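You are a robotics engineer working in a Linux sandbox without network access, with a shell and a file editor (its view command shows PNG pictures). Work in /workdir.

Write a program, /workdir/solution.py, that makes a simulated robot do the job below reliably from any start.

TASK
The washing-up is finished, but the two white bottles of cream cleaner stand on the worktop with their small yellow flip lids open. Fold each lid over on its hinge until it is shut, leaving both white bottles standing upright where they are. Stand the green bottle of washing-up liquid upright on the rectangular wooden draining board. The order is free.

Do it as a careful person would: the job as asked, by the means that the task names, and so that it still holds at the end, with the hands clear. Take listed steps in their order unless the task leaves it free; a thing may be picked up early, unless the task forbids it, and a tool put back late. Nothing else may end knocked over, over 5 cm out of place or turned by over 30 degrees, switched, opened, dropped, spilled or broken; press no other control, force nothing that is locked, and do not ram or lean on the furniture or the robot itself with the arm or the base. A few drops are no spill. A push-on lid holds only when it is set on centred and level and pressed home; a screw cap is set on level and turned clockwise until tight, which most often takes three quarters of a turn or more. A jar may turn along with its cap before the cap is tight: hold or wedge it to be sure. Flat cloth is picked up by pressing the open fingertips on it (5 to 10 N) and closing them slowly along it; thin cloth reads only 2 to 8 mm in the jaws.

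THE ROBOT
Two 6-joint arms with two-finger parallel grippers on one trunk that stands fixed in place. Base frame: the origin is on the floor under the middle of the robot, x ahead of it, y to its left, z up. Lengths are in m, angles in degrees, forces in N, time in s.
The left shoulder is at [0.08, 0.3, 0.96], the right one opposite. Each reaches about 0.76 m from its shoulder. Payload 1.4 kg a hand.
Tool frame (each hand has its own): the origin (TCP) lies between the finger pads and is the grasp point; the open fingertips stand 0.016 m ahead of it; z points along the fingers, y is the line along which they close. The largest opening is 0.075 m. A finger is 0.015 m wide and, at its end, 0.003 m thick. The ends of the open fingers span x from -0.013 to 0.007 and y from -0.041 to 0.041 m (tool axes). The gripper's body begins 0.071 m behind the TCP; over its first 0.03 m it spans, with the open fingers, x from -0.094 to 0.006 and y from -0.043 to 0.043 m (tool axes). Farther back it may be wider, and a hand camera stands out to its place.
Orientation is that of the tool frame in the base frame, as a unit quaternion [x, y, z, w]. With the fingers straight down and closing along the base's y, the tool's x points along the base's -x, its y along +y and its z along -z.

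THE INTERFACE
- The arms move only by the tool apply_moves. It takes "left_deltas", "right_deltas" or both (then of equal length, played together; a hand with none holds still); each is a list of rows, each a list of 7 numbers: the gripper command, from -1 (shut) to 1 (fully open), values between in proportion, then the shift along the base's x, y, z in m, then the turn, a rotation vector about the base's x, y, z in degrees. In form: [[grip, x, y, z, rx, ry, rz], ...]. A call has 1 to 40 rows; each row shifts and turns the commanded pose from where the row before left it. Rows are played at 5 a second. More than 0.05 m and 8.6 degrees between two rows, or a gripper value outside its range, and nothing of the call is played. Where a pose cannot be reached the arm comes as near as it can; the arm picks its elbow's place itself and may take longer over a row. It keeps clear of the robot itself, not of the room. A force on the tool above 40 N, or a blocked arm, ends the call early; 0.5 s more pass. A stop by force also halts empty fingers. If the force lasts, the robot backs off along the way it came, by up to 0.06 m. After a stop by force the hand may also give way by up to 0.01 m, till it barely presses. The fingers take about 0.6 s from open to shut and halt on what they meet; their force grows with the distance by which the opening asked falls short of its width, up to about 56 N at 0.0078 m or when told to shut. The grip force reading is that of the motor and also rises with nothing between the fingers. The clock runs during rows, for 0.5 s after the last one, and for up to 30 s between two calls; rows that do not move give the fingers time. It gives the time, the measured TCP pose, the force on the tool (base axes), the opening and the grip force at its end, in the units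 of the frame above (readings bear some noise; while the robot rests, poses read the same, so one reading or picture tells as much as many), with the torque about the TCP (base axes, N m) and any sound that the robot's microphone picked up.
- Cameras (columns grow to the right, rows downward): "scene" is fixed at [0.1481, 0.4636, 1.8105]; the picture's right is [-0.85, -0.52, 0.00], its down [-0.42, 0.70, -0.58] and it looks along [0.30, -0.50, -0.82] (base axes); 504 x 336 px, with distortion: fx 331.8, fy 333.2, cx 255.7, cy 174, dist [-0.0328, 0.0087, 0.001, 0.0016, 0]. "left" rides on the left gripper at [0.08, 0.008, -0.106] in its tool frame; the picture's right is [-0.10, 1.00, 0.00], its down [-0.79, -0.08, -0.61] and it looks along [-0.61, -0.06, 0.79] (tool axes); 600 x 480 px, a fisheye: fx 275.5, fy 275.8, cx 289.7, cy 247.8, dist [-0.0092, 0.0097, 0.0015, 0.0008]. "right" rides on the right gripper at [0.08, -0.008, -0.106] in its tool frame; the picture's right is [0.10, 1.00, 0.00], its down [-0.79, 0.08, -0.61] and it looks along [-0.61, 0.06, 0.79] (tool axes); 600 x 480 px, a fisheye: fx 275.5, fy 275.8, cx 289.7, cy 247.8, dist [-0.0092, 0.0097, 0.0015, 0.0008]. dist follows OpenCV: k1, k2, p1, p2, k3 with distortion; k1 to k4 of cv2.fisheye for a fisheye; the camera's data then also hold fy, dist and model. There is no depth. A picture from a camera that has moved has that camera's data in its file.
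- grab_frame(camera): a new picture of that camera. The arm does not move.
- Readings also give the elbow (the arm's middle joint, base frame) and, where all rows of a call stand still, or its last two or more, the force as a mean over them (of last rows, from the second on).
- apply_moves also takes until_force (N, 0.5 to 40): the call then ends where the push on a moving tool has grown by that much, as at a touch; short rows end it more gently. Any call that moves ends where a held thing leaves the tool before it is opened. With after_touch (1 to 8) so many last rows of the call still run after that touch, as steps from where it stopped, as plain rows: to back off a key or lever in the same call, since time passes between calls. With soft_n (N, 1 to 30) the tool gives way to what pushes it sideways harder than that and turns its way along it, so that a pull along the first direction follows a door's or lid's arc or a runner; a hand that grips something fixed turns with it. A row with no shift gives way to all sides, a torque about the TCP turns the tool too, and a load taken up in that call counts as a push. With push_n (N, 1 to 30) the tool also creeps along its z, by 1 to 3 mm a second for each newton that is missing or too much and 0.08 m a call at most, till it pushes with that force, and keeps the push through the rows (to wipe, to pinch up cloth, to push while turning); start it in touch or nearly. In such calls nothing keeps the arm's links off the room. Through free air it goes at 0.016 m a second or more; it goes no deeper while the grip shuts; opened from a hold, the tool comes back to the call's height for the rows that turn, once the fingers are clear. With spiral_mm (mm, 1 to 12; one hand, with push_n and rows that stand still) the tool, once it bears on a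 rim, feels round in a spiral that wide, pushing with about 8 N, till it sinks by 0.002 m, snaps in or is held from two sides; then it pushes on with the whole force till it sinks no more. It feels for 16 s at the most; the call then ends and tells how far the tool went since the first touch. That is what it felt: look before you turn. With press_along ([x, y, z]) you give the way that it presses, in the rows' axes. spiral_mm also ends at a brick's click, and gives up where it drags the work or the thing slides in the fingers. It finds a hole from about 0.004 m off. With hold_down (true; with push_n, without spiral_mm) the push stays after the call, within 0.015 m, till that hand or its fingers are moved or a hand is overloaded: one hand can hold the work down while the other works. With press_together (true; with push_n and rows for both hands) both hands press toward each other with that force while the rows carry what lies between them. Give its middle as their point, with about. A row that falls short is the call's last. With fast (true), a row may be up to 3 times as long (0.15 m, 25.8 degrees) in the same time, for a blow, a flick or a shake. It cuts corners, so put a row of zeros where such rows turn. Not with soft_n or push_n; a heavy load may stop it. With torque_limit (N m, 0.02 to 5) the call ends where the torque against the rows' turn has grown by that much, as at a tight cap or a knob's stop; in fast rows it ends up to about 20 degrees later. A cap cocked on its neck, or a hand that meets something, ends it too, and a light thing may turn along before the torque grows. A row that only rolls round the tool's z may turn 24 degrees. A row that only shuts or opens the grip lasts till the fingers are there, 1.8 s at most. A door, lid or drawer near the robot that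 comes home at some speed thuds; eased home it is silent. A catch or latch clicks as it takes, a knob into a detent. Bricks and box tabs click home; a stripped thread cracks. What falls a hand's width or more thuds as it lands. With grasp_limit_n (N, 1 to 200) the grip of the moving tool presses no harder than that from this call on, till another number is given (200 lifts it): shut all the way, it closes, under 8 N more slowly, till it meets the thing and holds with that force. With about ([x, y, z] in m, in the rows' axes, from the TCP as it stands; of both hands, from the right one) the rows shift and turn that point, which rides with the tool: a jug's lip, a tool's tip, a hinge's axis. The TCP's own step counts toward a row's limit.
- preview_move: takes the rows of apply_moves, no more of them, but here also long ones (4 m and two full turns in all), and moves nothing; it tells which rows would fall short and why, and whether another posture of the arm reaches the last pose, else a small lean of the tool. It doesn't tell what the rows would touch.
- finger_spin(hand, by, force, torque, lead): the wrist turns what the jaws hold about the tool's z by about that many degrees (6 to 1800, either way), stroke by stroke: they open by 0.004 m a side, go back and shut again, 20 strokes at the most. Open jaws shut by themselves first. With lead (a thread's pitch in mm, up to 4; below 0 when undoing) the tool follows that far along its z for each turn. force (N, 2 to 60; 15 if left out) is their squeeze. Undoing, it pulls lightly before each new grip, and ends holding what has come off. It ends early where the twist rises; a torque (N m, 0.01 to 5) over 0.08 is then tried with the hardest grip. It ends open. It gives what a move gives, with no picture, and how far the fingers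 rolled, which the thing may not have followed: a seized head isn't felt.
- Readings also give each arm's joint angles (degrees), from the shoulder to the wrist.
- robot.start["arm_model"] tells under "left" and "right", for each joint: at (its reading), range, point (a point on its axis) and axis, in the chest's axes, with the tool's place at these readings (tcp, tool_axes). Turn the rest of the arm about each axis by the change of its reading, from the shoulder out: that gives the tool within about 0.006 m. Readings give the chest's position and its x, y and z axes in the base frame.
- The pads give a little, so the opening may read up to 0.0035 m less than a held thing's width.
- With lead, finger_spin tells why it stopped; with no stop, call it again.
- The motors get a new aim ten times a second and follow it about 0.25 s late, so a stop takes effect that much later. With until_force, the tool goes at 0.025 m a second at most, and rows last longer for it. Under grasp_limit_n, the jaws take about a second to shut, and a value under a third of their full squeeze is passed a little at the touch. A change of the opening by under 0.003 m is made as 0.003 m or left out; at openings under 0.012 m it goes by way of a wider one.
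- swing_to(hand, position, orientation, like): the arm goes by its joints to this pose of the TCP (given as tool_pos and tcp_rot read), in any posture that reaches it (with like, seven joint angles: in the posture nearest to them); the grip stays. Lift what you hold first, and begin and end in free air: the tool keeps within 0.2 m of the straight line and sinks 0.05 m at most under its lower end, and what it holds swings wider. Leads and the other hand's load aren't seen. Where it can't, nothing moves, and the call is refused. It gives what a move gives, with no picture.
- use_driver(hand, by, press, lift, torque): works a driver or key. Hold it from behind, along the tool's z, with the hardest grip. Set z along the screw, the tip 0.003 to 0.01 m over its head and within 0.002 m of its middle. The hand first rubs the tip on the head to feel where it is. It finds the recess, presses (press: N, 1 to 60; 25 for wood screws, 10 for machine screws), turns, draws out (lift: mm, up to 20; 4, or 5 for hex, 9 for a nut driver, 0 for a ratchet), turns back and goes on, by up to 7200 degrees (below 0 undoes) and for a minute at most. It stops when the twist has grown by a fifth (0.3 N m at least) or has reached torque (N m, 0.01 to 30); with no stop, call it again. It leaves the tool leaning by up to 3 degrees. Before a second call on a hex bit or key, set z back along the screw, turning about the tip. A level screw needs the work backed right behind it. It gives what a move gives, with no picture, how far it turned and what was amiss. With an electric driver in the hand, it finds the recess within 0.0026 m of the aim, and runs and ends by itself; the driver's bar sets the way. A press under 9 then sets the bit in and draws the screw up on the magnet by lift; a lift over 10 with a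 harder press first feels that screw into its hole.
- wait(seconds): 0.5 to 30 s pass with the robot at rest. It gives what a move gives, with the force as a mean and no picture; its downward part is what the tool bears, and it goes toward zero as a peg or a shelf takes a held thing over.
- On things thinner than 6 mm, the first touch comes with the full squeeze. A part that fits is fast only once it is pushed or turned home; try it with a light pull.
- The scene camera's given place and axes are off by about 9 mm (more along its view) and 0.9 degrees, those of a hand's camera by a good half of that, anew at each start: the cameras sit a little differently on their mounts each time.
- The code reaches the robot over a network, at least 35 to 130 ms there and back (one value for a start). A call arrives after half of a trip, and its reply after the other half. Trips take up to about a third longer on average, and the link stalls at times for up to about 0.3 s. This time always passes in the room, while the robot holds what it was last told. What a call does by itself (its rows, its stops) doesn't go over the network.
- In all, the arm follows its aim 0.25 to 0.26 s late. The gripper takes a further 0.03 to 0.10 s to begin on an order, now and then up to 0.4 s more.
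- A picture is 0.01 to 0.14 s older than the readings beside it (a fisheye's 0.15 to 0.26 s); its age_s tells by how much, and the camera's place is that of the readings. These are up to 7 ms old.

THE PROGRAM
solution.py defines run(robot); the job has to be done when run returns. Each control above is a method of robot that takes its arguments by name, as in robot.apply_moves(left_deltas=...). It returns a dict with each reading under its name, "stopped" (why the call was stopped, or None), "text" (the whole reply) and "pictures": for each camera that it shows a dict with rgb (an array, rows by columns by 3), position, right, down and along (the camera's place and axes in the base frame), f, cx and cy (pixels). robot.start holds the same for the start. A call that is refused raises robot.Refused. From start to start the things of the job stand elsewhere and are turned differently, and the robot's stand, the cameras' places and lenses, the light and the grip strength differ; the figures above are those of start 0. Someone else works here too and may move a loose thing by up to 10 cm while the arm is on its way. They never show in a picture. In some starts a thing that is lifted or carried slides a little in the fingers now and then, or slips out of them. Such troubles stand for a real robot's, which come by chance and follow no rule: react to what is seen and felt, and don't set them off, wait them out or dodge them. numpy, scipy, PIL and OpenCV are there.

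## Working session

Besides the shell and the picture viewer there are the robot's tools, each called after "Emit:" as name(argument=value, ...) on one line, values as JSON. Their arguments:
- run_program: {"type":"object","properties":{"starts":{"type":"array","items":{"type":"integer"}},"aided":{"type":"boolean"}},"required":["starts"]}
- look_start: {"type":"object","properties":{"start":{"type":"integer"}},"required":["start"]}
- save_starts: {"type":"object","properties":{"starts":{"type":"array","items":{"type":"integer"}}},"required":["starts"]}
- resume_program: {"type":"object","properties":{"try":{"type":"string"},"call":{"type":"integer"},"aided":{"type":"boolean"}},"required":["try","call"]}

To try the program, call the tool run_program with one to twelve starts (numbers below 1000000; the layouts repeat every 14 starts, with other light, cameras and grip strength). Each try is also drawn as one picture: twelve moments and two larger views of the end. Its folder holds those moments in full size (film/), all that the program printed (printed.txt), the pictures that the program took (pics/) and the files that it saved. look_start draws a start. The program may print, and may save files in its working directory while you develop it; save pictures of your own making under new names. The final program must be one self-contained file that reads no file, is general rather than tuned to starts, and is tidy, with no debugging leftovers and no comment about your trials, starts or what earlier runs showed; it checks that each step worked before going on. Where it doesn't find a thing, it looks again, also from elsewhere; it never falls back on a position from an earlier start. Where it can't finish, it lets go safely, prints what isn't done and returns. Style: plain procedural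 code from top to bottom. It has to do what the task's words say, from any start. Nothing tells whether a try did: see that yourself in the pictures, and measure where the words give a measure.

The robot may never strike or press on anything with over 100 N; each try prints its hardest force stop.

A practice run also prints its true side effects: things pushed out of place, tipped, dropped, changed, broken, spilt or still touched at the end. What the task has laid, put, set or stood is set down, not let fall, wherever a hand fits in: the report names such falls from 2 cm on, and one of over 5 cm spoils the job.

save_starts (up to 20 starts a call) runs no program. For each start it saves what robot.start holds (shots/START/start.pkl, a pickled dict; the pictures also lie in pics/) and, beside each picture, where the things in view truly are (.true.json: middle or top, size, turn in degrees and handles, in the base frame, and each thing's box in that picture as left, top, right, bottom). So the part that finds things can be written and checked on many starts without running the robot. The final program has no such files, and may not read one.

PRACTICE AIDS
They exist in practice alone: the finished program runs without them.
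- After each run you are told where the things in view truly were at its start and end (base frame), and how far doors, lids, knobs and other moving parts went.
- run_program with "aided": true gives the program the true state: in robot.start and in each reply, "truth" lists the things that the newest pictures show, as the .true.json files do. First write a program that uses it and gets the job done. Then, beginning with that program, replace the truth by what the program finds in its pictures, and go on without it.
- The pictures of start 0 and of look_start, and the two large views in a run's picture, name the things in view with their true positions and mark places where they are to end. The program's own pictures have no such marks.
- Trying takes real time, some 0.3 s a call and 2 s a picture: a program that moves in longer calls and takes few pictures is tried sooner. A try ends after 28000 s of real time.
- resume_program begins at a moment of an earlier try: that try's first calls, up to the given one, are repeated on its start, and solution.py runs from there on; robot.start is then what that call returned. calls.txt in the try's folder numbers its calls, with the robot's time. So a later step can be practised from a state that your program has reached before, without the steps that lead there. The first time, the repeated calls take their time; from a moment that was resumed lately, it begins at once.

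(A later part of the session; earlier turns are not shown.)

```bash
cd /workdir && cat > base.py <<'EOF'
import numpy as np, cv2, pickle, time
from scipy.spatial.transform import Rotation as Rot
np.set_printoptions(precision=4,suppress=True,linewidth=170)
S={}
def ori(yaw,dip,roll=0):
    R0=np.array([[0,0,1],[0,1,0],[-1,0,0]],float)
    return Rot.from_euler('ZY',[yaw,dip],degrees=True).as_matrix()@R0@Rot.from_euler('z',roll,degrees=True).as_matrix()
def init(robot):
    S['robot']=robot; S['r']=robot.start; S['grip']={'left':1,'right':1}; S['n']=0; S['log']=[]
def pose(h):
    r=S['r']; return np.array(r[h+'_tool_pos']),Rot.from_quat(r[h+'_tcp_rot']).as_matrix()
def show(h,tag=''):
    r=S['r']; p,R=pose(h)
    print(tag,h,'t',r['time'],'p',p,'yaw %.1f dip %.1f yz %.1f'%(np.degrees(np.arctan2(R[1,2],R[0,2])),-np.degrees(np.arcsin(R[2,2])),np.degrees(np.arcsin(R[2,1]))),'F',r[h+'_wrist_force'],'w',r[h+'_grip_width'],r[h+'_grasp_force'],'q',r[h+'_joint angles'],r['stopped'],r.get('sound',''))
def rel(h,d,rv=(0,0,0),step=0.03,grip=None,hold=0,**kw):
    d=np.array(d,float); rv=np.array(rv,float)
    if grip is not None: S['grip'][h]=grip
    n=int(max(1,np.ceil(np.linalg.norm(d)/step),np.ceil(np.linalg.norm(rv)/7)))
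    g=S['grip'][h]
    rows=[[g,*(d/n),*(rv/n)] for _ in range(n)]+[[g,0,0,0,0,0,0]]*hold
    rows=[[float(v) for v in r] for r in rows]
    S['r']=S['robot'].apply_moves(**{h+'_deltas':rows},**kw)
    return S['r']
def go(h,p,R=None,**kw):
    p0,R0=pose(h)
    rv=np.zeros(3) if R is None else Rot.from_matrix(R@R0.T).as_rotvec(degrees=True)
    return rel(h,np.array(p)-p0,rv,**kw)
def snap(cam,tag):
    r=S['robot'].grab_frame(camera=cam)
    d=dict(pic=r['pictures'][cam],truth=r.get('truth'),r={k:v for k,v in S['r'].items() if k not in('pictures','text','truth')})
    pickle.dump(d,open(f'{tag}.pkl','wb'))
    return r
EOF
cat > e1.py <<'EOF'
def run(robot):
    init(robot)
    T=robot.start['truth']
    print(type(T), str(T)[:300])
    for h,s in(('right',-1),('left',1)):
        r=go(h,[0.26,s*0.3,1.05],ori(0,80)); show(h,'up')
        print({k:(v if k not in('pictures','truth') else list(v)[:3] if k=='pictures' else '..') for k,v in r.items()})
        go(h,[0.30,s*0.22,1.22],ori(-s*15,55)); show(h,'look')
        r=snap(h,h+'_look'); print(r.keys(), r['text'])
        for i in range(2):
            rel(h,[0,0,0]); show(h,'still')
    h='right'
    go(h,[0.40,-0.09,1.17],ori(25,35)); show(h,'near'); snap(h,'r_near')
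    go(h,[0.47,-0.07,1.16],ori(25,35)); show(h,'near'); snap(h,'r_near2')
    go(h,[0.48,-0.06,1.19],ori(25,60)); show(h,'near'); snap(h,'r_near3')
    go(h,[0.40,-0.26,1.12],ori(10,25)); show(h,'near'); snap(h,'r_green')
    go(h,[0.47,-0.24,1.10],ori(10,25)); show(h,'near'); snap(h,'r_green2')
    h='left'
    go(h,[0.45,0.25,1.16],ori(-30,35)); show(h,'near'); snap(h,'l_near')
    go(h,[0.53,0.22,1.13],ori(-70,30)); show(h,'near'); snap(h,'l_side')
    snap('scene','scene')
EOF
cat base.py e1.py > solution.py
```

```text
(no output)
```

Emit:
run_program(starts=[0], aided=true)

```text
start 0: the program ran to its end; ended at 21 s after 25 calls; force stops 0; side effects: none; picture: runs/002_start0/film.png
truly, at the start (base frame, m): cream cleaner flip lid middle [0.517, 0.148, 1.122], turned to 120.0 degrees (shut 0.0, open 150.0); second cream cleaner flip lid middle [0.497, -0.052, 1.122], turned to 120.0 degrees (shut 0.0, open 150.0); washing-up liquid middle [0.523, -0.231, 1.012], turned 124.0 degrees; draining board middle [0.75, -0.112, 0.91], turned -90.0 degrees; cream cleaner middle [0.55, 0.148, 1.003], turned 90.0 degrees; end top drawer middle [0.61, -0.377, 0.735], slid to 0.0 (shut 0.0, open 0.4); cream cleaner middle [0.53, -0.052, 1.003], turned 90.0 degrees
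truly, at the end (base frame, m): cream cleaner flip lid middle [0.517, 0.148, 1.122], turned to 120.0 degrees (shut 0.0, open 150.0); second cream cleaner flip lid middle [0.497, -0.052, 1.122], turned to 120.0 degrees (shut 0.0, open 150.0); washing-up liquid middle [0.523, -0.231, 1.012], turned 124.0 degrees; draining board middle [0.75, -0.112, 0.91], turned -90.0 degrees; cream cleaner middle [0.55, 0.148, 1.003], turned 90.0 degrees; cream cleaner middle [0.53, -0.052, 1.003], turned 90.0 degrees; fork middle [0.774, 0.153, 0.992], turned 68.0 degrees; wooden spatula middle [0.702, -0.005, 1.056], turned 164.0 degrees; soup spoon middle [0.809, 0.185, 0.992], turned 11.0 degrees; fork middle [0.809, 0.142, 0.977], turned 153.0 degrees; wooden spoon middle [0.755, 0.019, 1.06], turned 63.0 degrees; enamel jug middle [0.706, -0.032, 1.02], turned -148.0 degrees; cutlery drainer middle [0.81, 0.143, 0.97], turned -90.0 degrees; fork middle [0.846, 0.156, 0.992], turned -68.0 degrees; pastry brush middle [0.751, -0.045, 1.05], turned -67.0 degrees; soup spoon middle [0.836, 0.114, 0.991], turned -144.0 degrees
truly, parts that move: cream cleaner flip lid turns from 0 (shut) to 150 (open) degrees: 120 at the start, 120 to 120 on the way, 120 at the end; second cream cleaner flip lid turns from 0 (shut) to 150 (open) degrees: 120 at the start, 120 to 120 on the way, 120 at the end; end top drawer slides from 0 (shut) to 400 (open) mm: 0 at the start, 0 to 0 on the way, 0 at the end
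0, 0.0, 0.0], [0.0, 1.0, 0.0], [0.0, 0.0, 1.0]]", 'time': 6.2, 'left_tool_pos': [0.2601, 0.3, 1.0473], 'left_tcp_rot': [0.0, 0.997, 0.0, 0.08], 'left_wrist_force': [-1.8, 0.0, -3.4], 'left_ft_torque': [0.05, -0.02, -0.02], 'left_grip_width': 0.075, 'left_grasp_force': 0.1, 'left_joint angles': [0.0, -12.3, 0.0, 99.1, 83.9, 90.0, 0.0], 'left_elbow': [0.024, 0.2999, 1.2179], 'right_tool_pos': [0.2729, -0.2784, 1.0963], 'right_tcp_rot': [-0.038, 0.988, 0.011, 0.152], 'right_wrist_force': [-0.4, -1.4, -1.5], 'right_ft_torque': [-0.04, -0.05, 0.02], 'right_grip_width': 0.075, 'right_grasp_force': 0.0, 'right_joint angles': [5.4, -12.6, 0.0, 87.7, 87.4, 89.7, 1.0], 'right_elbow': [0.0231, -0.3039, 1.2178], "left joints allow a turn about the tool's z of": [130.0, -130.0], 'chest position': [-0.0001, 0.0003, 0.96], 'chest axes': [[1.0, 0.0, 0.0], [0.0, 1.0, 0.0], [0.0, 0.0, 1.0]], 'truth': '..', 'pictures': []}
look left t 7.4 p [0.2728 0.2787 1.0949] yaw -5.8 dip 72.7 yz -0.5 F [0.7, 1.3, -1.5] w 0.075 0.0 q [5.3, -12.6, 0.0, 88.1, 87.2, 89.8, 1.2] None 
dict_keys(['stopped', 'text', 'taken', 'truth', 'pictures']) taken
still left t 8.2 p [0.2728 0.2787 1.0949] yaw -5.8 dip 72.7 yz -0.5 F [0.5, 1.1, -1.6] w 0.075 0.2 q [5.3, -12.6, 0.0, 88.1, 87.2, 89.8, 1.2] None 
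still left t 8.9 p [0.2728 0.2787 1.0949] yaw -5.8 dip 72.7 yz -0.5 F [-0.2, 1.2, -2.6] w 0.075 0.0 q [5.3, -12.6, 0.0, 88.1, 87.2, 89.8, 1.3] None 
near right t 11.2 p [ 0.3993 -0.0904  1.1716] yaw 25.4 dip 35.2 yz 0.6 F [-4.4, -4.2, -8.0] w 0.075 0.0 q [34.0, -2.5, 0.0, 77.1, 50.9, 97.0, 5.7] None 
near right t 12.4 p [ 0.4675 -0.0679  1.1645] yaw 24.7 dip 34.4 yz -0.2 F [-4.7, -2.4, -4.0] w 0.075 0.0 q [31.2, 11.6, 0.0, 64.2, 48.7, 95.3, 3.4] None 
near right t 13.5 p [ 0.473  -0.0655  1.1703] yaw 25.0 dip 42.8 yz -0.5 F [-4.2, -2.5, -5.5] w 0.075 0.1 q [30.8, 28.7, 0.0, 31.4, 72.9, 94.3, 3.2] None 
near right t 15.7 p [ 0.4013 -0.2589  1.1205] yaw 9.7 dip 25.5 yz 0.3 F [2.3, 1.9, 3.0] w 0.075 0.1 q [5.0, -26.3, 0.0, 114.6, 27.3, 85.6, -1.8] None 
near right t 16.9 p [ 0.4665 -0.2434  1.0976] yaw 10.5 dip 25.0 yz -0.0 F [-6.0, -0.5, -3.8] w 0.075 0.0 q [6.7, -13.1, 0.0, 111.9, 16.3, 86.6, -1.6] None 
near left t 18.9 p [0.4465 0.2481 1.1597] yaw -30.1 dip 35.3 yz -0.2 F [1.0, -1.2, 2.0] w 0.075 0.0 q [-0.8, -2.2, 0.0, 78.9, 52.9, 65.2, -18.8] None 
near left t 20.7 p [0.534  0.2204 1.1366] yaw -66.9 dip 29.0 yz 2.6 F [-4.5, -3.5, -3.3] w 0.075 0.1 q [-4.6, 40.5, 0.0, 24.3, 85.2, 34.0, -58.1] None
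```

```bash
cd /workdir && ls runs/002_start0 runs/002_start0/* | head -70; head -c 2500 runs/002_start0/printed.txt; cat runs/002_start0/calls.txt | head -8
cat > mont.py <<'EOF'
import sys,cv2,numpy as np
# mont.py out cols scale files...
out,cols,sc=sys.argv[1],int(sys.argv[2]),float(sys.argv[3])
ims=[]
for f in sys.argv[4:]:
    im=cv2.imread(f)
    if im.shape[:2]==(480,600): im=im[::-1,::-1].copy()
    im=cv2.resize(im,(int(600*sc),int(480*sc)),interpolation=cv2.INTER_AREA if sc<1 else cv2.INTER_CUBIC)
    cv2.putText(im,f.split('/')[-1][:-4],(3,14),0,0.5,(0,0,255),1)
    ims.append(im)
while len(ims)%cols: ims.append(ims[0]*0)
cv2.imwrite(out,np.vstack([np.hstack(ims[i:i+cols]) for i in range(0,len(ims),cols)]))
EOF
```

```text
runs/002_start0/calls.txt
runs/002_start0/film.png
runs/002_start0/l_near.pkl
runs/002_start0/l_side.pkl
runs/002_start0/left_look.pkl
runs/002_start0/printed.txt
runs/002_start0/r_green.pkl
runs/002_start0/r_green2.pkl
runs/002_start0/r_near.pkl
runs/002_start0/r_near2.pkl
runs/002_start0/r_near3.pkl
runs/002_start0/right_look.pkl
runs/002_start0/scene.pkl
runs/002_start0/solution.py

runs/002_start0:
calls.txt
film
film.png
l_near.pkl
l_side.pkl
left_look.pkl
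pics
printed.txt
r_green.pkl
r_green2.pkl
r_near.pkl
r_near2.pkl
r_near3.pkl
right_look.pkl
scene.pkl
solution.py

runs/002_start0/film:
00_0s.png
01_0s.png
02_6s.png
03_6s.png
04_12s.png
05_12s.png
06_19s.png
07_19s.png
08_21s.png
09_21s.png
10_21s.png
11_21s.png

runs/002_start0/pics:
000_left.json
000_left.png
000_right.json
000_right.png
000_scene.json
000_scene.png
003_right.json
003_right.png
009_left.json
009_left.png
013_right.json
013_right.png
016_right.json
016_right.png
018_right.json
018_right.png
020_right.json
020_right.png
022_right.json
022_right.png
025_left.json
025_left.png
<class 'list'> [{'name': 'cream cleaner flip lid', 'centre': [0.517, 0.148, 1.122], 'handles': [[0.509, 0.148, 1.143]], 'moves': 'turns', 'axis': [0.0, -1.0, 0.0], 'pivot': [0.53, 0.148, 1.107], 'now': 120.0, 'shut_open': [0.0, 150.0]}, {'name': 'second cream cleaner flip lid', 'centre': [0.497, -0.052, 1.122], 'h
up right t 1.8 p [ 0.2591 -0.3009  1.0478] yaw -0.6 dip 80.5 yz -0.1 F [1.3, 0.2, -0.1] w 0.075 0.0 q [-0.1, -12.6, 0.0, 99.2, 84.0, 90.0, -0.3] None 
{'stopped': None, 'text': "time: 1.8\nleft_tool_pos: [0.3064, 0.2996, 0.8861]\nleft_tcp_rot: [0.005, 1.0, 0.003, 0.003]\nleft_wrist_force: [0.1, 1.2, -0.9]\nleft_ft_torque: [-0.01, -0.03, -0.01]\nleft_grip_width: 0.075\nleft_grasp_force: 0.1\nleft_joint angles: [0.4, 7.7, 0.0, 118.2, 53.8, 90.4, -0.2]\nleft_elbow: [0.116, 0.3, 1.222]\nright_tool_pos: [0.2591, -0.3009, 1.0478]\nright_tcp_rot: [-0.002, 0.997, -0.001, 0.083]\nright_wrist_force: [1.3, 0.2, -0.1]\nright_ft_torque: [-0.04, -0.06, -0.02]\nright_grip_width: 0.075\nright_grasp_force: 0.0\nright_joint angles: [-0.1, -12.6, 0.0, 99.2, 84.0, 90.0, -0.3]\nright_elbow: [0.0219, -0.2999, 1.218]\nright joints allow a turn about the tool's z of: [130.0, -130.0]\nchest position: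 [-0.0001, 0.0003, 0.96]\nchest axes: [[1.0, 0.0, 0.0], [0.0, 1.0, 0.0], [0.0, 0.0, 1.0]]", 'time': 1.8, 'left_tool_pos': [0.3064, 0.2996, 0.8861], 'left_tcp_rot': [0.005, 1.0, 0.003, 0.003], 'left_wrist_force': [0.1, 1.2, -0.9], 'left_ft_torque': [-0.01, -0.03, -0.01], 'left_grip_width': 0.075, 'left_grasp_force': 0.1, 'left_joint angles': [0.4, 7.7, 0.0, 118.2, 53.8, 90.4, -0.2], 'left_elbow': [0.116, 0.3, 1.222], 'right_tool_pos': [0.2591, -0.3009, 1.0478], 'right_tcp_rot': [-0.002, 0.997, -0.001, 0.083], 'right_wrist_force': [1.3, 0.2, -0.1], 'right_ft_torque': [-0.04, -0.06, -0.02], 'right_grip_width': 0.075, 'right_grasp_force': 0.0, 'right_joint angles': [-0.1, -12.6, 0.0, 99.2, 84.0, 90.0, -0.3], 'right_elbow': [0.0219, -0.2999, 1.218], "right joints allow a turn about the tool's z of": [130.0, -130.0], 'chest position': [-0.0001, 0.0003, 0.96], 'chest axes': [[1.0, 0.0, 0.0], [0.0, 1.0, 0.0], [0.0, 0.0, 1.0]], 'truth': '..', 'pictures': []}
look right t 2.9 p [ 0.2729 -0.2785  1.0961] yaw 6.3 dip 72.5 yz 0.6 F [-0.6, -0.4, -1.4] w 0.075 0.1 q [5.4, -12.6, 0.0, 87.7, 87.4, 89.7, 1.0] None 
dict_keys(['stopped', 'text', 'taken', 'truth', 'pictures']) taken
still right t 3.7 p [ 0.2729 -0.2784  1.0962] yaw 6.3 dip 72.5 yz 0.6 F [0.0, -1.7, -2.3] w 0.075 0.0 q [5.4, -12.1 1.8 s apply_moves
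2 2.9 s apply_moves
3 3.0 s grab_frame
4 3.7 s apply_moves
5 4.5 s apply_moves
6 6.2 s apply_moves
7 7.4 s apply_moves
8 7.4 s grab_frame
```

```bash
cd /workdir && P=runs/002_start0/pics; python3 mont.py tmp/a.png 3 1 $P/013_right.png $P/016_right.png $P/018_right.png $P/020_right.png $P/022_right.png $P/025_left.png; ls $P
```

```text
000_left.json
000_left.png
000_right.json
000_right.png
000_scene.json
000_scene.png
003_right.json
003_right.png
009_left.json
009_left.png
013_right.json
013_right.png
016_right.json
016_right.png
018_right.json
018_right.png
020_right.json
020_right.png
022_right.json
022_right.png
025_left.json
025_left.png
027_left.json
027_left.png
028_scene.json
028_scene.png
```

View /workdir/tmp/a.png

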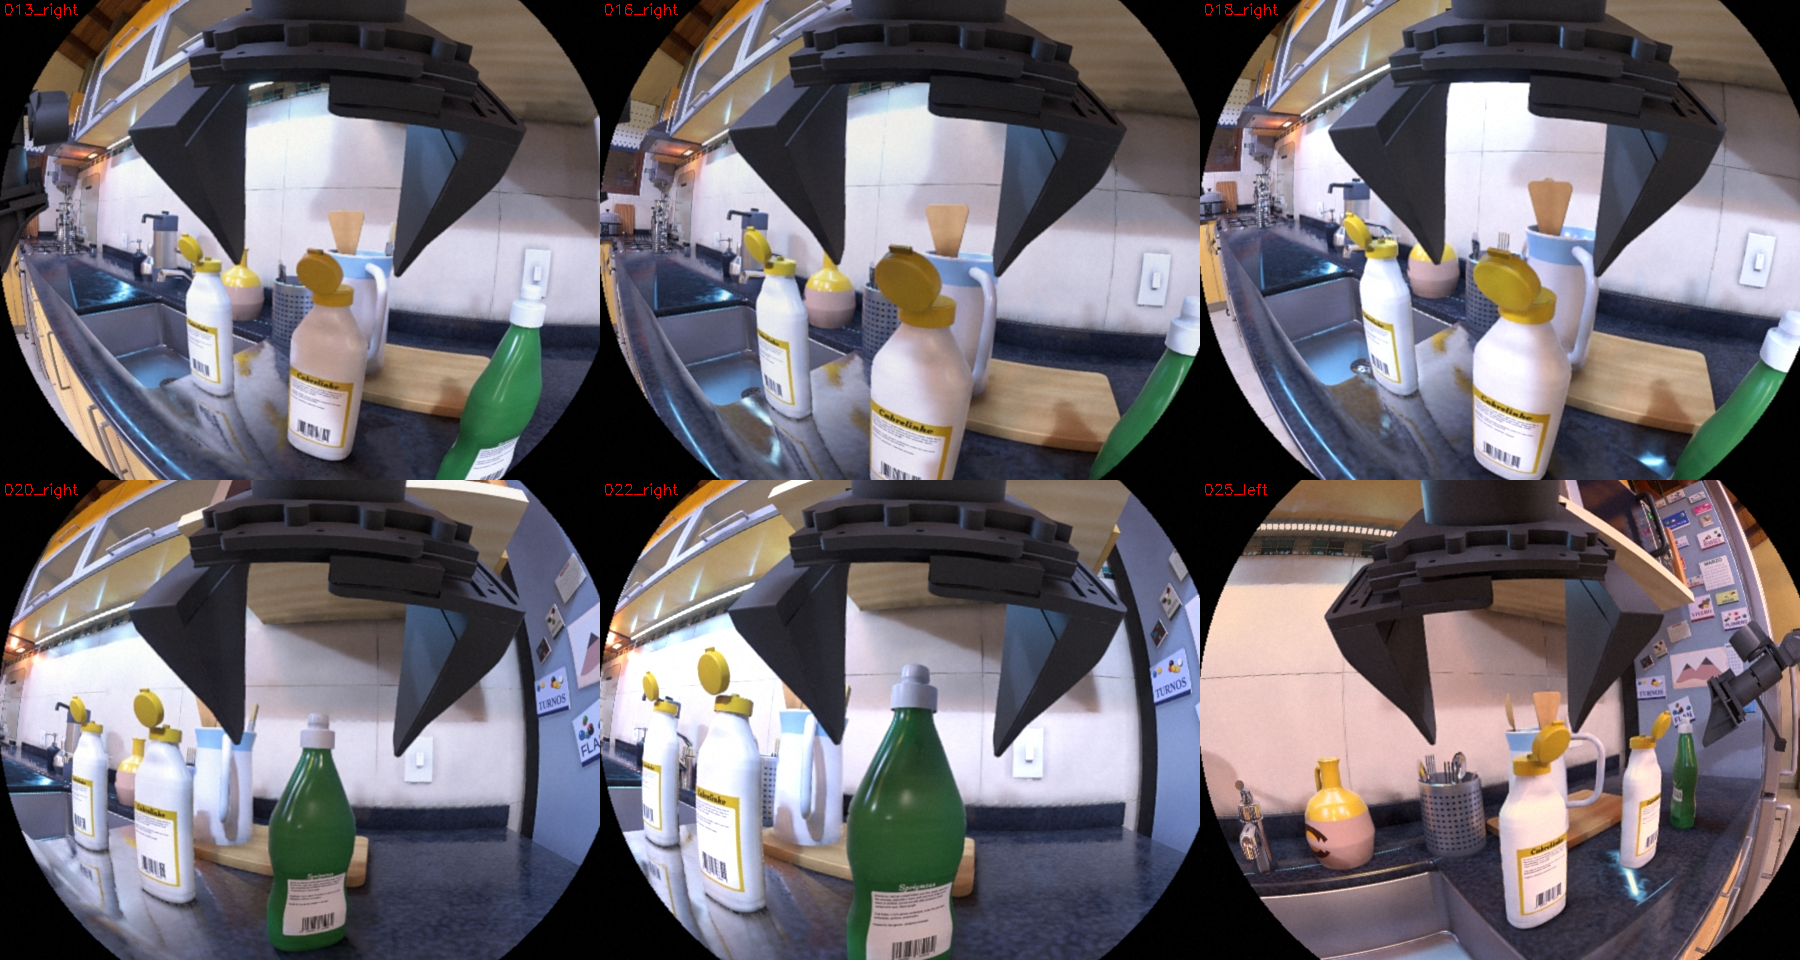

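View /workdir/runs/002_start0/film.png

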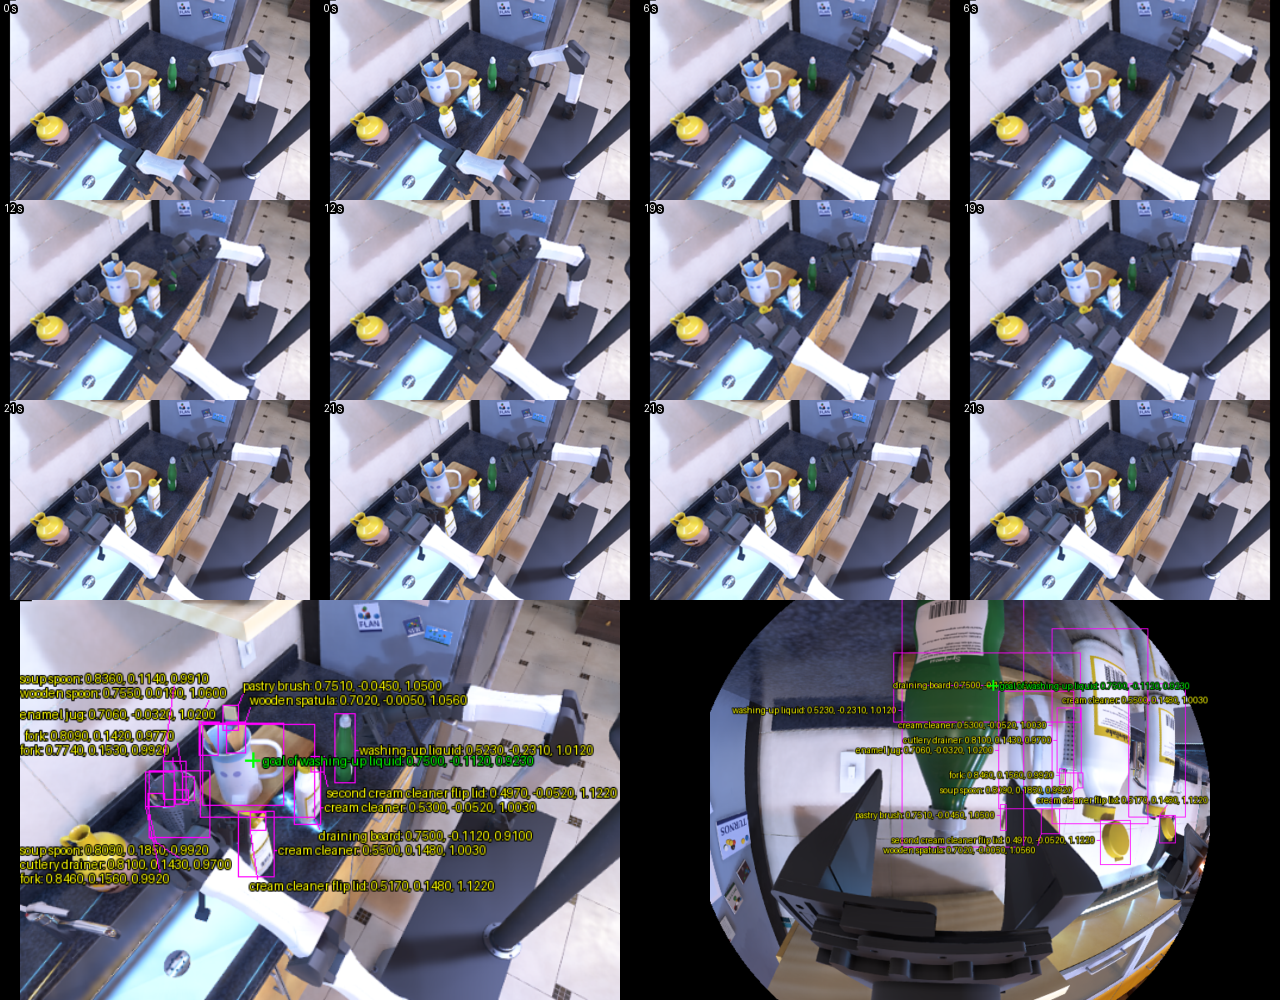

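```bash
cd /workdir && cat > cam.py <<'EOF'
import numpy as np, cv2, pickle
def axes(c): return np.array([c['right'],c['down'],c['along']],float)
def project(c,P):
    q=(np.atleast_2d(P)-c['position'])@axes(c).T
    k=c['dist']
    if c['model']=='fisheye':
        r=np.hypot(q[:,0],q[:,1])+1e-12; th=np.arctan2(r,q[:,2]); t2=th*th
        s=th*(1+t2*(k[0]+t2*(k[1]+t2*(k[2]+t2*k[3]))))/r
        x,y=q[:,0]*s,q[:,1]*s
    else:
        a,b=q[:,0]/q[:,2],q[:,1]/q[:,2]; r2=a*a+b*b; s=1+r2*(k[0]+r2*(k[1]+r2*k[4]))
        x=a*s+2*k[2]*a*b+k[3]*(r2+2*a*a); y=b*s+k[2]*(r2+2*b*b)+2*k[3]*a*b
    return np.c_[x*c['f']+c['cx'],y*c['fy']+c['cy']]
EOF
python3 -c "
from cam import *
out=[]
for n in ['r_near','r_near2','r_green2','l_near','l_side']:
    d=pickle.load(open(f'runs/002_start0/{n}.pkl','rb')); c=d['pic']
    im=c['rgb'][:,:,::-1].copy()
    im=cv2.resize(im,None,fx=3,fy=3,interpolation=cv2.INTER_CUBIC)
    best=None
    for t in d['truth']:
        if 'lid' in t['name']:
            uv=project(c,np.array([t['pivot'],t['centre'],t['handles'][0]]))
            for u in uv: cv2.circle(im,tuple(int(x) for x in (u+0.5)*3),4,(0,0,255),-1)
            dist=np.linalg.norm(np.array(t['pivot'])-c['position'])
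            if best is None or dist<best[0]: best=(dist,uv[0])
    u=(best[1]*3).astype(int); im=cv2.copyMakeBorder(im,300,300,300,300,0)
    out.append(im[u[1]+100:u[1]+550,u[0]+140:u[0]+460][::-1,::-1])
cv2.imwrite('tmp/a.png',np.hstack(out))
"; cat runs/002_start0/pics/016_right.json
```

```text
{"position": [0.3499, -0.1306, 1.1599], "right": [-0.4682, 0.8796, -0.0843], "down": [-0.0904, 0.0473, 0.9948], "along": [0.879, 0.4734, 0.0573], "f": 275.5, "cx": 289.7, "cy": 247.8, "fy": 275.8, "dist": [-0.0092, 0.0097, 0.0015, 0.0008], "model": "fisheye", "age_s": 0.225}
```

View /workdir/tmp/a.png

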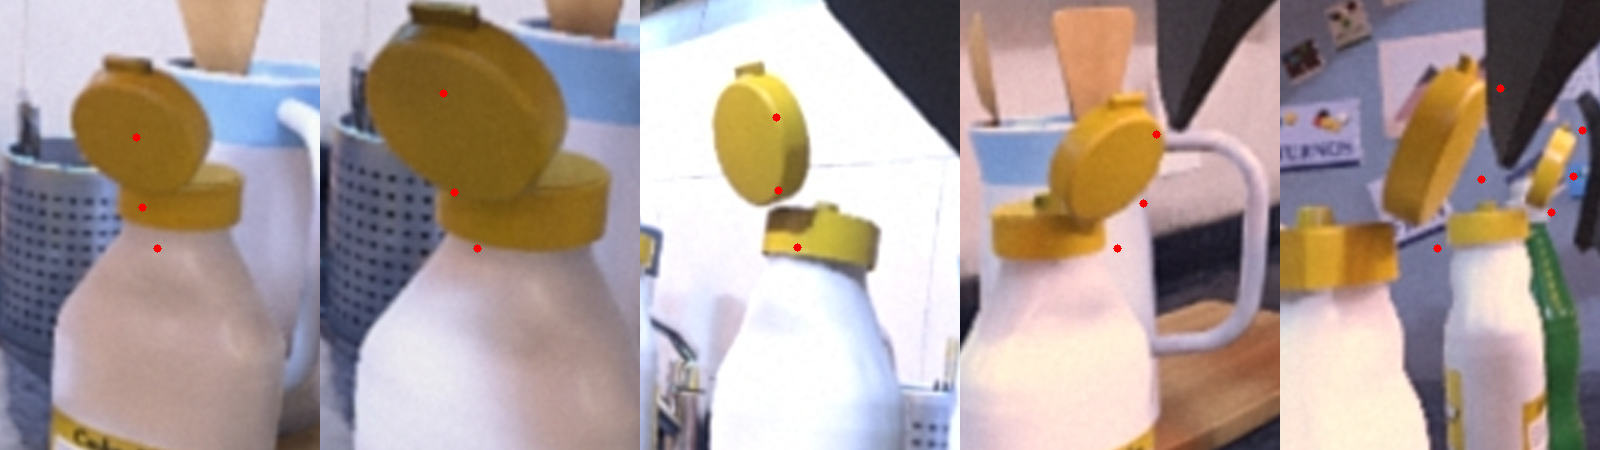

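```bash
cd /workdir && python3 -c "
from cam import *
import json
d=pickle.load(open(f'runs/002_start0/r_near2.pkl','rb')); c=d['pic']
for t in d['truth']: print(t)
print({k:v for k,v in c.items() if k!='rgb'})
print(open('shots/0/pics/000_right.true.json').read())
"
python3 -c "
import pickle,numpy as np
from scipy.spatial.transform import Rotation as Rot
np.set_printoptions(precision=4,suppress=True,linewidth=170)
for s in range(8):
    d=pickle.load(open(f'shots/{s}/start.pkl','rb'))
    for h in ('left','right'):
        c=d['pictures'][h]; R=Rot.from_quat(d[h+'_tcp_rot']).as_matrix(); p=np.array(d[h+'_tool_pos'])
        print(s,h,R.T@(c['position']-p),R.T@c['along'],R.T@c['right'],c['f'],c['cx'],c['cy'],c['dist'])
"
```

```text
{'name': 'cream cleaner flip lid', 'centre': [0.517, 0.148, 1.122], 'handles': [[0.509, 0.148, 1.143]], 'moves': 'turns', 'axis': [0.0, -1.0, 0.0], 'pivot': [0.53, 0.148, 1.107], 'now': 120.0, 'shut_open': [0.0, 150.0]}
{'name': 'second cream cleaner flip lid', 'centre': [0.497, -0.052, 1.122], 'handles': [[0.489, -0.052, 1.143]], 'moves': 'turns', 'axis': [0.0, -1.0, 0.0], 'pivot': [0.51, -0.052, 1.107], 'now': 120.0, 'shut_open': [0.0, 150.0]}
{'name': 'washing-up liquid', 'centre': [0.523, -0.231, 1.012], 'size': [0.078, 0.05, 0.225], 'yaw': 124.0, 'tilt': 0, 'foot_top_z': [0.9, 1.125]}
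{'name': 'draining board', 'centre': [0.75, -0.112, 0.91], 'size': [0.34, 0.2, 0.02], 'yaw': -90.0, 'tilt': 0, 'foot_top_z': [0.9, 0.92]}
{'name': 'cream cleaner', 'centre': [0.53, -0.052, 1.003], 'size': [0.08, 0.046, 0.205], 'yaw': 90.0, 'tilt': 0, 'foot_top_z': [0.9, 1.105]}
{'name': 'wooden spatula', 'centre': [0.702, -0.005, 1.056], 'size': [0.265, 0.061, 0.014], 'yaw': 164.0, 'tilt': 82, 'foot_top_z': [0.923, 1.189], 'handles': [[0.713, -0.008, 0.974]]}
{'name': 'cream cleaner', 'centre': [0.55, 0.148, 1.003], 'size': [0.08, 0.046, 0.205], 'yaw': 90.0, 'tilt': 0, 'foot_top_z': [0.9, 1.105]}
{'name': 'enamel jug', 'centre': [0.706, -0.032, 1.02], 'size': [0.195, 0.12, 0.201], 'yaw': -148.0, 'tilt': 0, 'foot_top_z': [0.92, 1.121], 'handles': [[0.633, -0.078, 1.037]]}
{'name': 'pastry brush', 'centre': [0.751, -0.045, 1.05], 'size': [0.252, 0.033, 0.014], 'yaw': -67.0, 'tilt': 82, 'foot_top_z': [0.924, 1.176], 'handles': [[0.747, -0.035, 0.974]]}
{'name': 'wooden spoon', 'centre': [0.755, 0.019, 1.06], 'size': [0.272, 0.05, 0.014], 'yaw': 63.0, 'tilt': 83, 'foot_top_z': [0.924, 1.196], 'handles': [[0.75, 0.009, 0.974]]}
{'name': 'fork', 'centre': [0.774, 0.153, 0.992], 'size': [0.023, 0.18, 0.006], 'yaw': 68.0, 'tilt': 76, 'foot_top_z': [0.904, 1.08]}
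{'name': 'fork', 'centre': [0.809, 0.142, 0.977], 'size': [0.023, 0.18, 0.006], 'yaw': 153.0, 'tilt': 53, 'foot_top_z': [0.903, 1.051]}
{'name': 'soup spoon', 'centre': [0.836, 0.114, 0.991], 'size': [0.038, 0.178, 0.007], 'yaw': -144.0, 'tilt': 77, 'foot_top_z': [0.903, 1.079]}
{'name': 'cutlery drainer', 'centre': [0.81, 0.143, 0.97], 'size': [0.12, 0.12, 0.14], 'yaw': -90.0, 'tilt': 0, 'foot_top_z': [0.9, 1.04]}
{'position': array([ 0.3499, -0.1306,  1.1599]), 'right': array([-0.4682,  0.8796, -0.0843]), 'down': array([-0.0904,  0.0473,  0.9948]), 'along': array([0.879 , 0.4734, 0.0573]), 'f': 275.5, 'cx': 289.7, 'cy': 247.8, 'fy': 275.8, 'dist': array([-0.0092,  0.0097,  0.0015,  0.0008]), 'model': 'fisheye', 'age_s': 0.225}
{"time_s": 0.0, "things": [{"name": "cream cleaner flip lid", "centre": [0.517, 0.148, 1.122], "handles": [[0.509, 0.148, 1.143]], "moves": "turns", "axis": [0.0, -1.0, 0.0], "pivot": [0.53, 0.148, 1.107], "now": 120.0, "shut_open": [0.0, 150.0]}, {"name": "second cream cleaner flip lid", "centre": [0.497, -0.052, 1.122], "handles": [[0.489, -0.052, 1.143]], "moves": "turns", "axis": [0.0, -1.0, 0.0], "pivot": [0.51, -0.052, 1.107], "now": 120.0, "shut_open": [0.0, 150.0]}, {"name": "washing-up liquid", "centre": [0.523, -0.231, 1.012], "size": [0.078, 0.05, 0.225], "yaw": 124.0, "tilt": 0, "foot_top_z": [0.9, 1.125], "box": [331, 447, 431, 562]}, {"name": "draining board", "centre": [0.75, -0.112, 0.91], "size": [0.34, 0.2, 0.02], "yaw": -90.0, "tilt": 0, "foot_top_z": [0.9, 0.92], "box": [377, 431, 457, 474]}, {"name": "cream cleaner", "centre": [0.55, 0.148, 1.003], "size": [0.08, 0.046, 0.205], "yaw": 90.0, "tilt": 0, "foot_top_z": [0.9, 1.105], "box": [493, 361, 592, 493]}, {"name": "end top drawer", "centre": [0.61, -0.377, 0.735], "handles":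 [[0.382, -0.377, 0.752]], "moves": "slides", "axis": [-1.0, 0.0, 0.0], "now": 0.0, "shut_open": [0.0, 0.4], "box": [-1, 205, 464, 320]}, {"name": "cream cleaner", "centre": [0.53, -0.052, 1.003], "size": [0.08, 0.046, 0.205], "yaw": 90.0, "tilt": 0, "foot_top_z": [0.9, 1.105], "box": [396, 359, 589, 552]}]}
0 left [ 0.0804  0.0091 -0.1056] [-0.6097 -0.0593  0.7905] [-0.0984  0.9952 -0.0011] 275.5 289.7 247.8 [-0.0092  0.0097  0.0015  0.0008]
0 right [ 0.0802 -0.0073 -0.1072] [-0.611   0.0595  0.7894] [ 0.0963  0.9953 -0.0004] 275.5 289.7 247.8 [-0.0092  0.0097  0.0015  0.0008]
1 left [ 0.078   0.0082 -0.1059] [-0.6091 -0.0593  0.7909] [-0.0985  0.9951 -0.0013] 275.5 289.7 247.8 [-0.0092  0.0097  0.0015  0.0008]
1 right [ 0.0792 -0.0076 -0.1071] [-0.6089  0.061   0.7909] [ 0.0964  0.9954 -0.0024] 275.5 289.7 247.8 [-0.0092  0.0097  0.0015  0.0008]
2 left [ 0.0809  0.0083 -0.1059] [-0.6099 -0.0621  0.7901] [-0.0981  0.9951  0.0024] 275.5 289.7 247.8 [-0.0092  0.0097  0.0015  0.0008]
2 right [ 0.0799 -0.0081 -0.1072] [-0.6094  0.0592  0.7907] [0.0978 0.9952 0.0009] 275.5 289.7 247.8 [-0.0092  0.0097  0.0015  0.0008]
3 left [ 0.079   0.0099 -0.1059] [-0.6095 -0.0604  0.7903] [-0.0987  0.9952  0.    ] 275.5 289.7 247.8 [-0.0092  0.0097  0.0015  0.0008]
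3 right [ 0.0794 -0.0066 -0.1072] [-0.6098  0.0577  0.7904] [0.0964 0.9953 0.0018] 275.5 289.7 247.8 [-0.0092  0.0097  0.0015  0.0008]
4 left [ 0.0779  0.009  -0.1057] [-0.6084 -0.0592  0.7914] [-0.0982  0.9951 -0.001 ] 275.5 289.7 247.8 [-0.0092  0.0097  0.0015  0.0008]
4 right [ 0.0786 -0.0071 -0.1075] [-0.6084  0.0596  0.7915] [ 0.0964  0.9953 -0.0008] 275.5 289.7 247.8 [-0.0092  0.0097  0.0015  0.0008]
5 left [ 0.0809  0.0095 -0.1053] [-0.6096 -0.0594  0.7904] [-0.0975  0.9953 -0.0005] 275.5 289.7 247.8 [-0.0092  0.0097  0.0015  0.0008]
5 right [ 0.0802 -0.0072 -0.1077] [-0.6098  0.0605  0.7902] [ 0.0972  0.9953 -0.0013] 275.5 289.7 247.8 [-0.0092  0.0097  0.0015  0.0008]
6 left [ 0.0789  0.0058 -0.1058] [-0.6082 -0.0577  0.7917] [-0.0962  0.9954 -0.0013] 275.5 289.7 247.8 [-0.0092  0.0097  0.0015  0.0008]
6 right [ 0.0786 -0.0085 -0.1069] [-0.6083  0.0594  0.7915] [ 0.0965  0.9953 -0.0005] 275.5 289.7 247.8 [-0.0092  0.0097  0.0015  0.0008]
7 left [ 0.0803  0.01   -0.1057] [-0.6082 -0.0586  0.7916] [-0.0964  0.9953 -0.0005] 275.5 289.7 247.8 [-0.0092  0.0097  0.0015  0.0008]
7 right [ 0.08   -0.0068 -0.1073] [-0.6093  0.061   0.7906] [ 0.0986  0.9951 -0.0006] 275.5 289.7 247.8 [-0.0092  0.0097  0.0015  0.0008]
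```

```bash
cd /workdir && cat >> base.py <<'EOF'
def truth(name,r=None):
    return [t for t in (r or S['robot'].start)['truth'] if t['name']==name]
def gog(h,p,R=None,n=2,**kw):
    go(h,p,R,**kw)
    for i in range(n-1):
        if np.linalg.norm(pose(h)[0]-p)>0.002: go(h,p,R)
EOF
cat > e2.py <<'EOF'
def run(robot):
    init(robot)
    G=np.array(truth('washing-up liquid')[0]['centre'])
    W=sorted([np.array(t['centre']) for t in truth('cream cleaner')],key=lambda c:c[1])
    for h,s in(('right',-1),('left',1)):
        go(h,[0.26,s*0.3,1.05],ori(0,80))
        go(h,[0.28,s*0.28,1.12],ori(0,38)); show(h,'look')
        for g in (1,0,-1):
            rel(h,[0,0,0],grip=g,hold=3); show(h,'grip'); snap(h,f'{h}_grip{g}')
        rel(h,[0,0,0],grip=1,hold=3)
    h='right'
    go(h,[G[0]-0.13,G[1],1.04],ori(0,38)); show(h); snap(h,'g0')
    go(h,[G[0]-0.07,G[1],1.08],ori(0,25)); show(h); snap(h,'g1')
    go(h,[G[0]-0.05,G[1],1.115],ori(0,10)); show(h); snap(h,'g2')
    go(h,[G[0]-0.15,G[1],1.14],ori(0,25)); show(h)
    go(h,[W[0][0]-0.13,W[0][1],1.14],ori(10,25)); show(h); snap(h,'w0')
    go(h,[W[0][0]-0.085,W[0][1],1.14],ori(10,25)); show(h); snap(h,'w1')
    go(h,[0.33,-0.28,1.15],ori(0,25))
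    h='left'
    go(h,[W[1][0]-0.15,W[1][1],1.14],ori(0,25)); show(h); snap(h,'w2')
    go(h,[W[1][0]-0.085,W[1][1],1.14],ori(0,25)); show(h); snap(h,'w3')
    go(h,[W[1][0]-0.10,W[1][1]+0.10,1.14],ori(-30,25)); show(h); snap(h,'w4')
    go(h,[W[1][0]-0.03,W[1][1]+0.05,1.14],ori(-65,15)); show(h); snap(h,'w5')
EOF
cat base.py e2.py > solution.py
```

```text
(no output)
```

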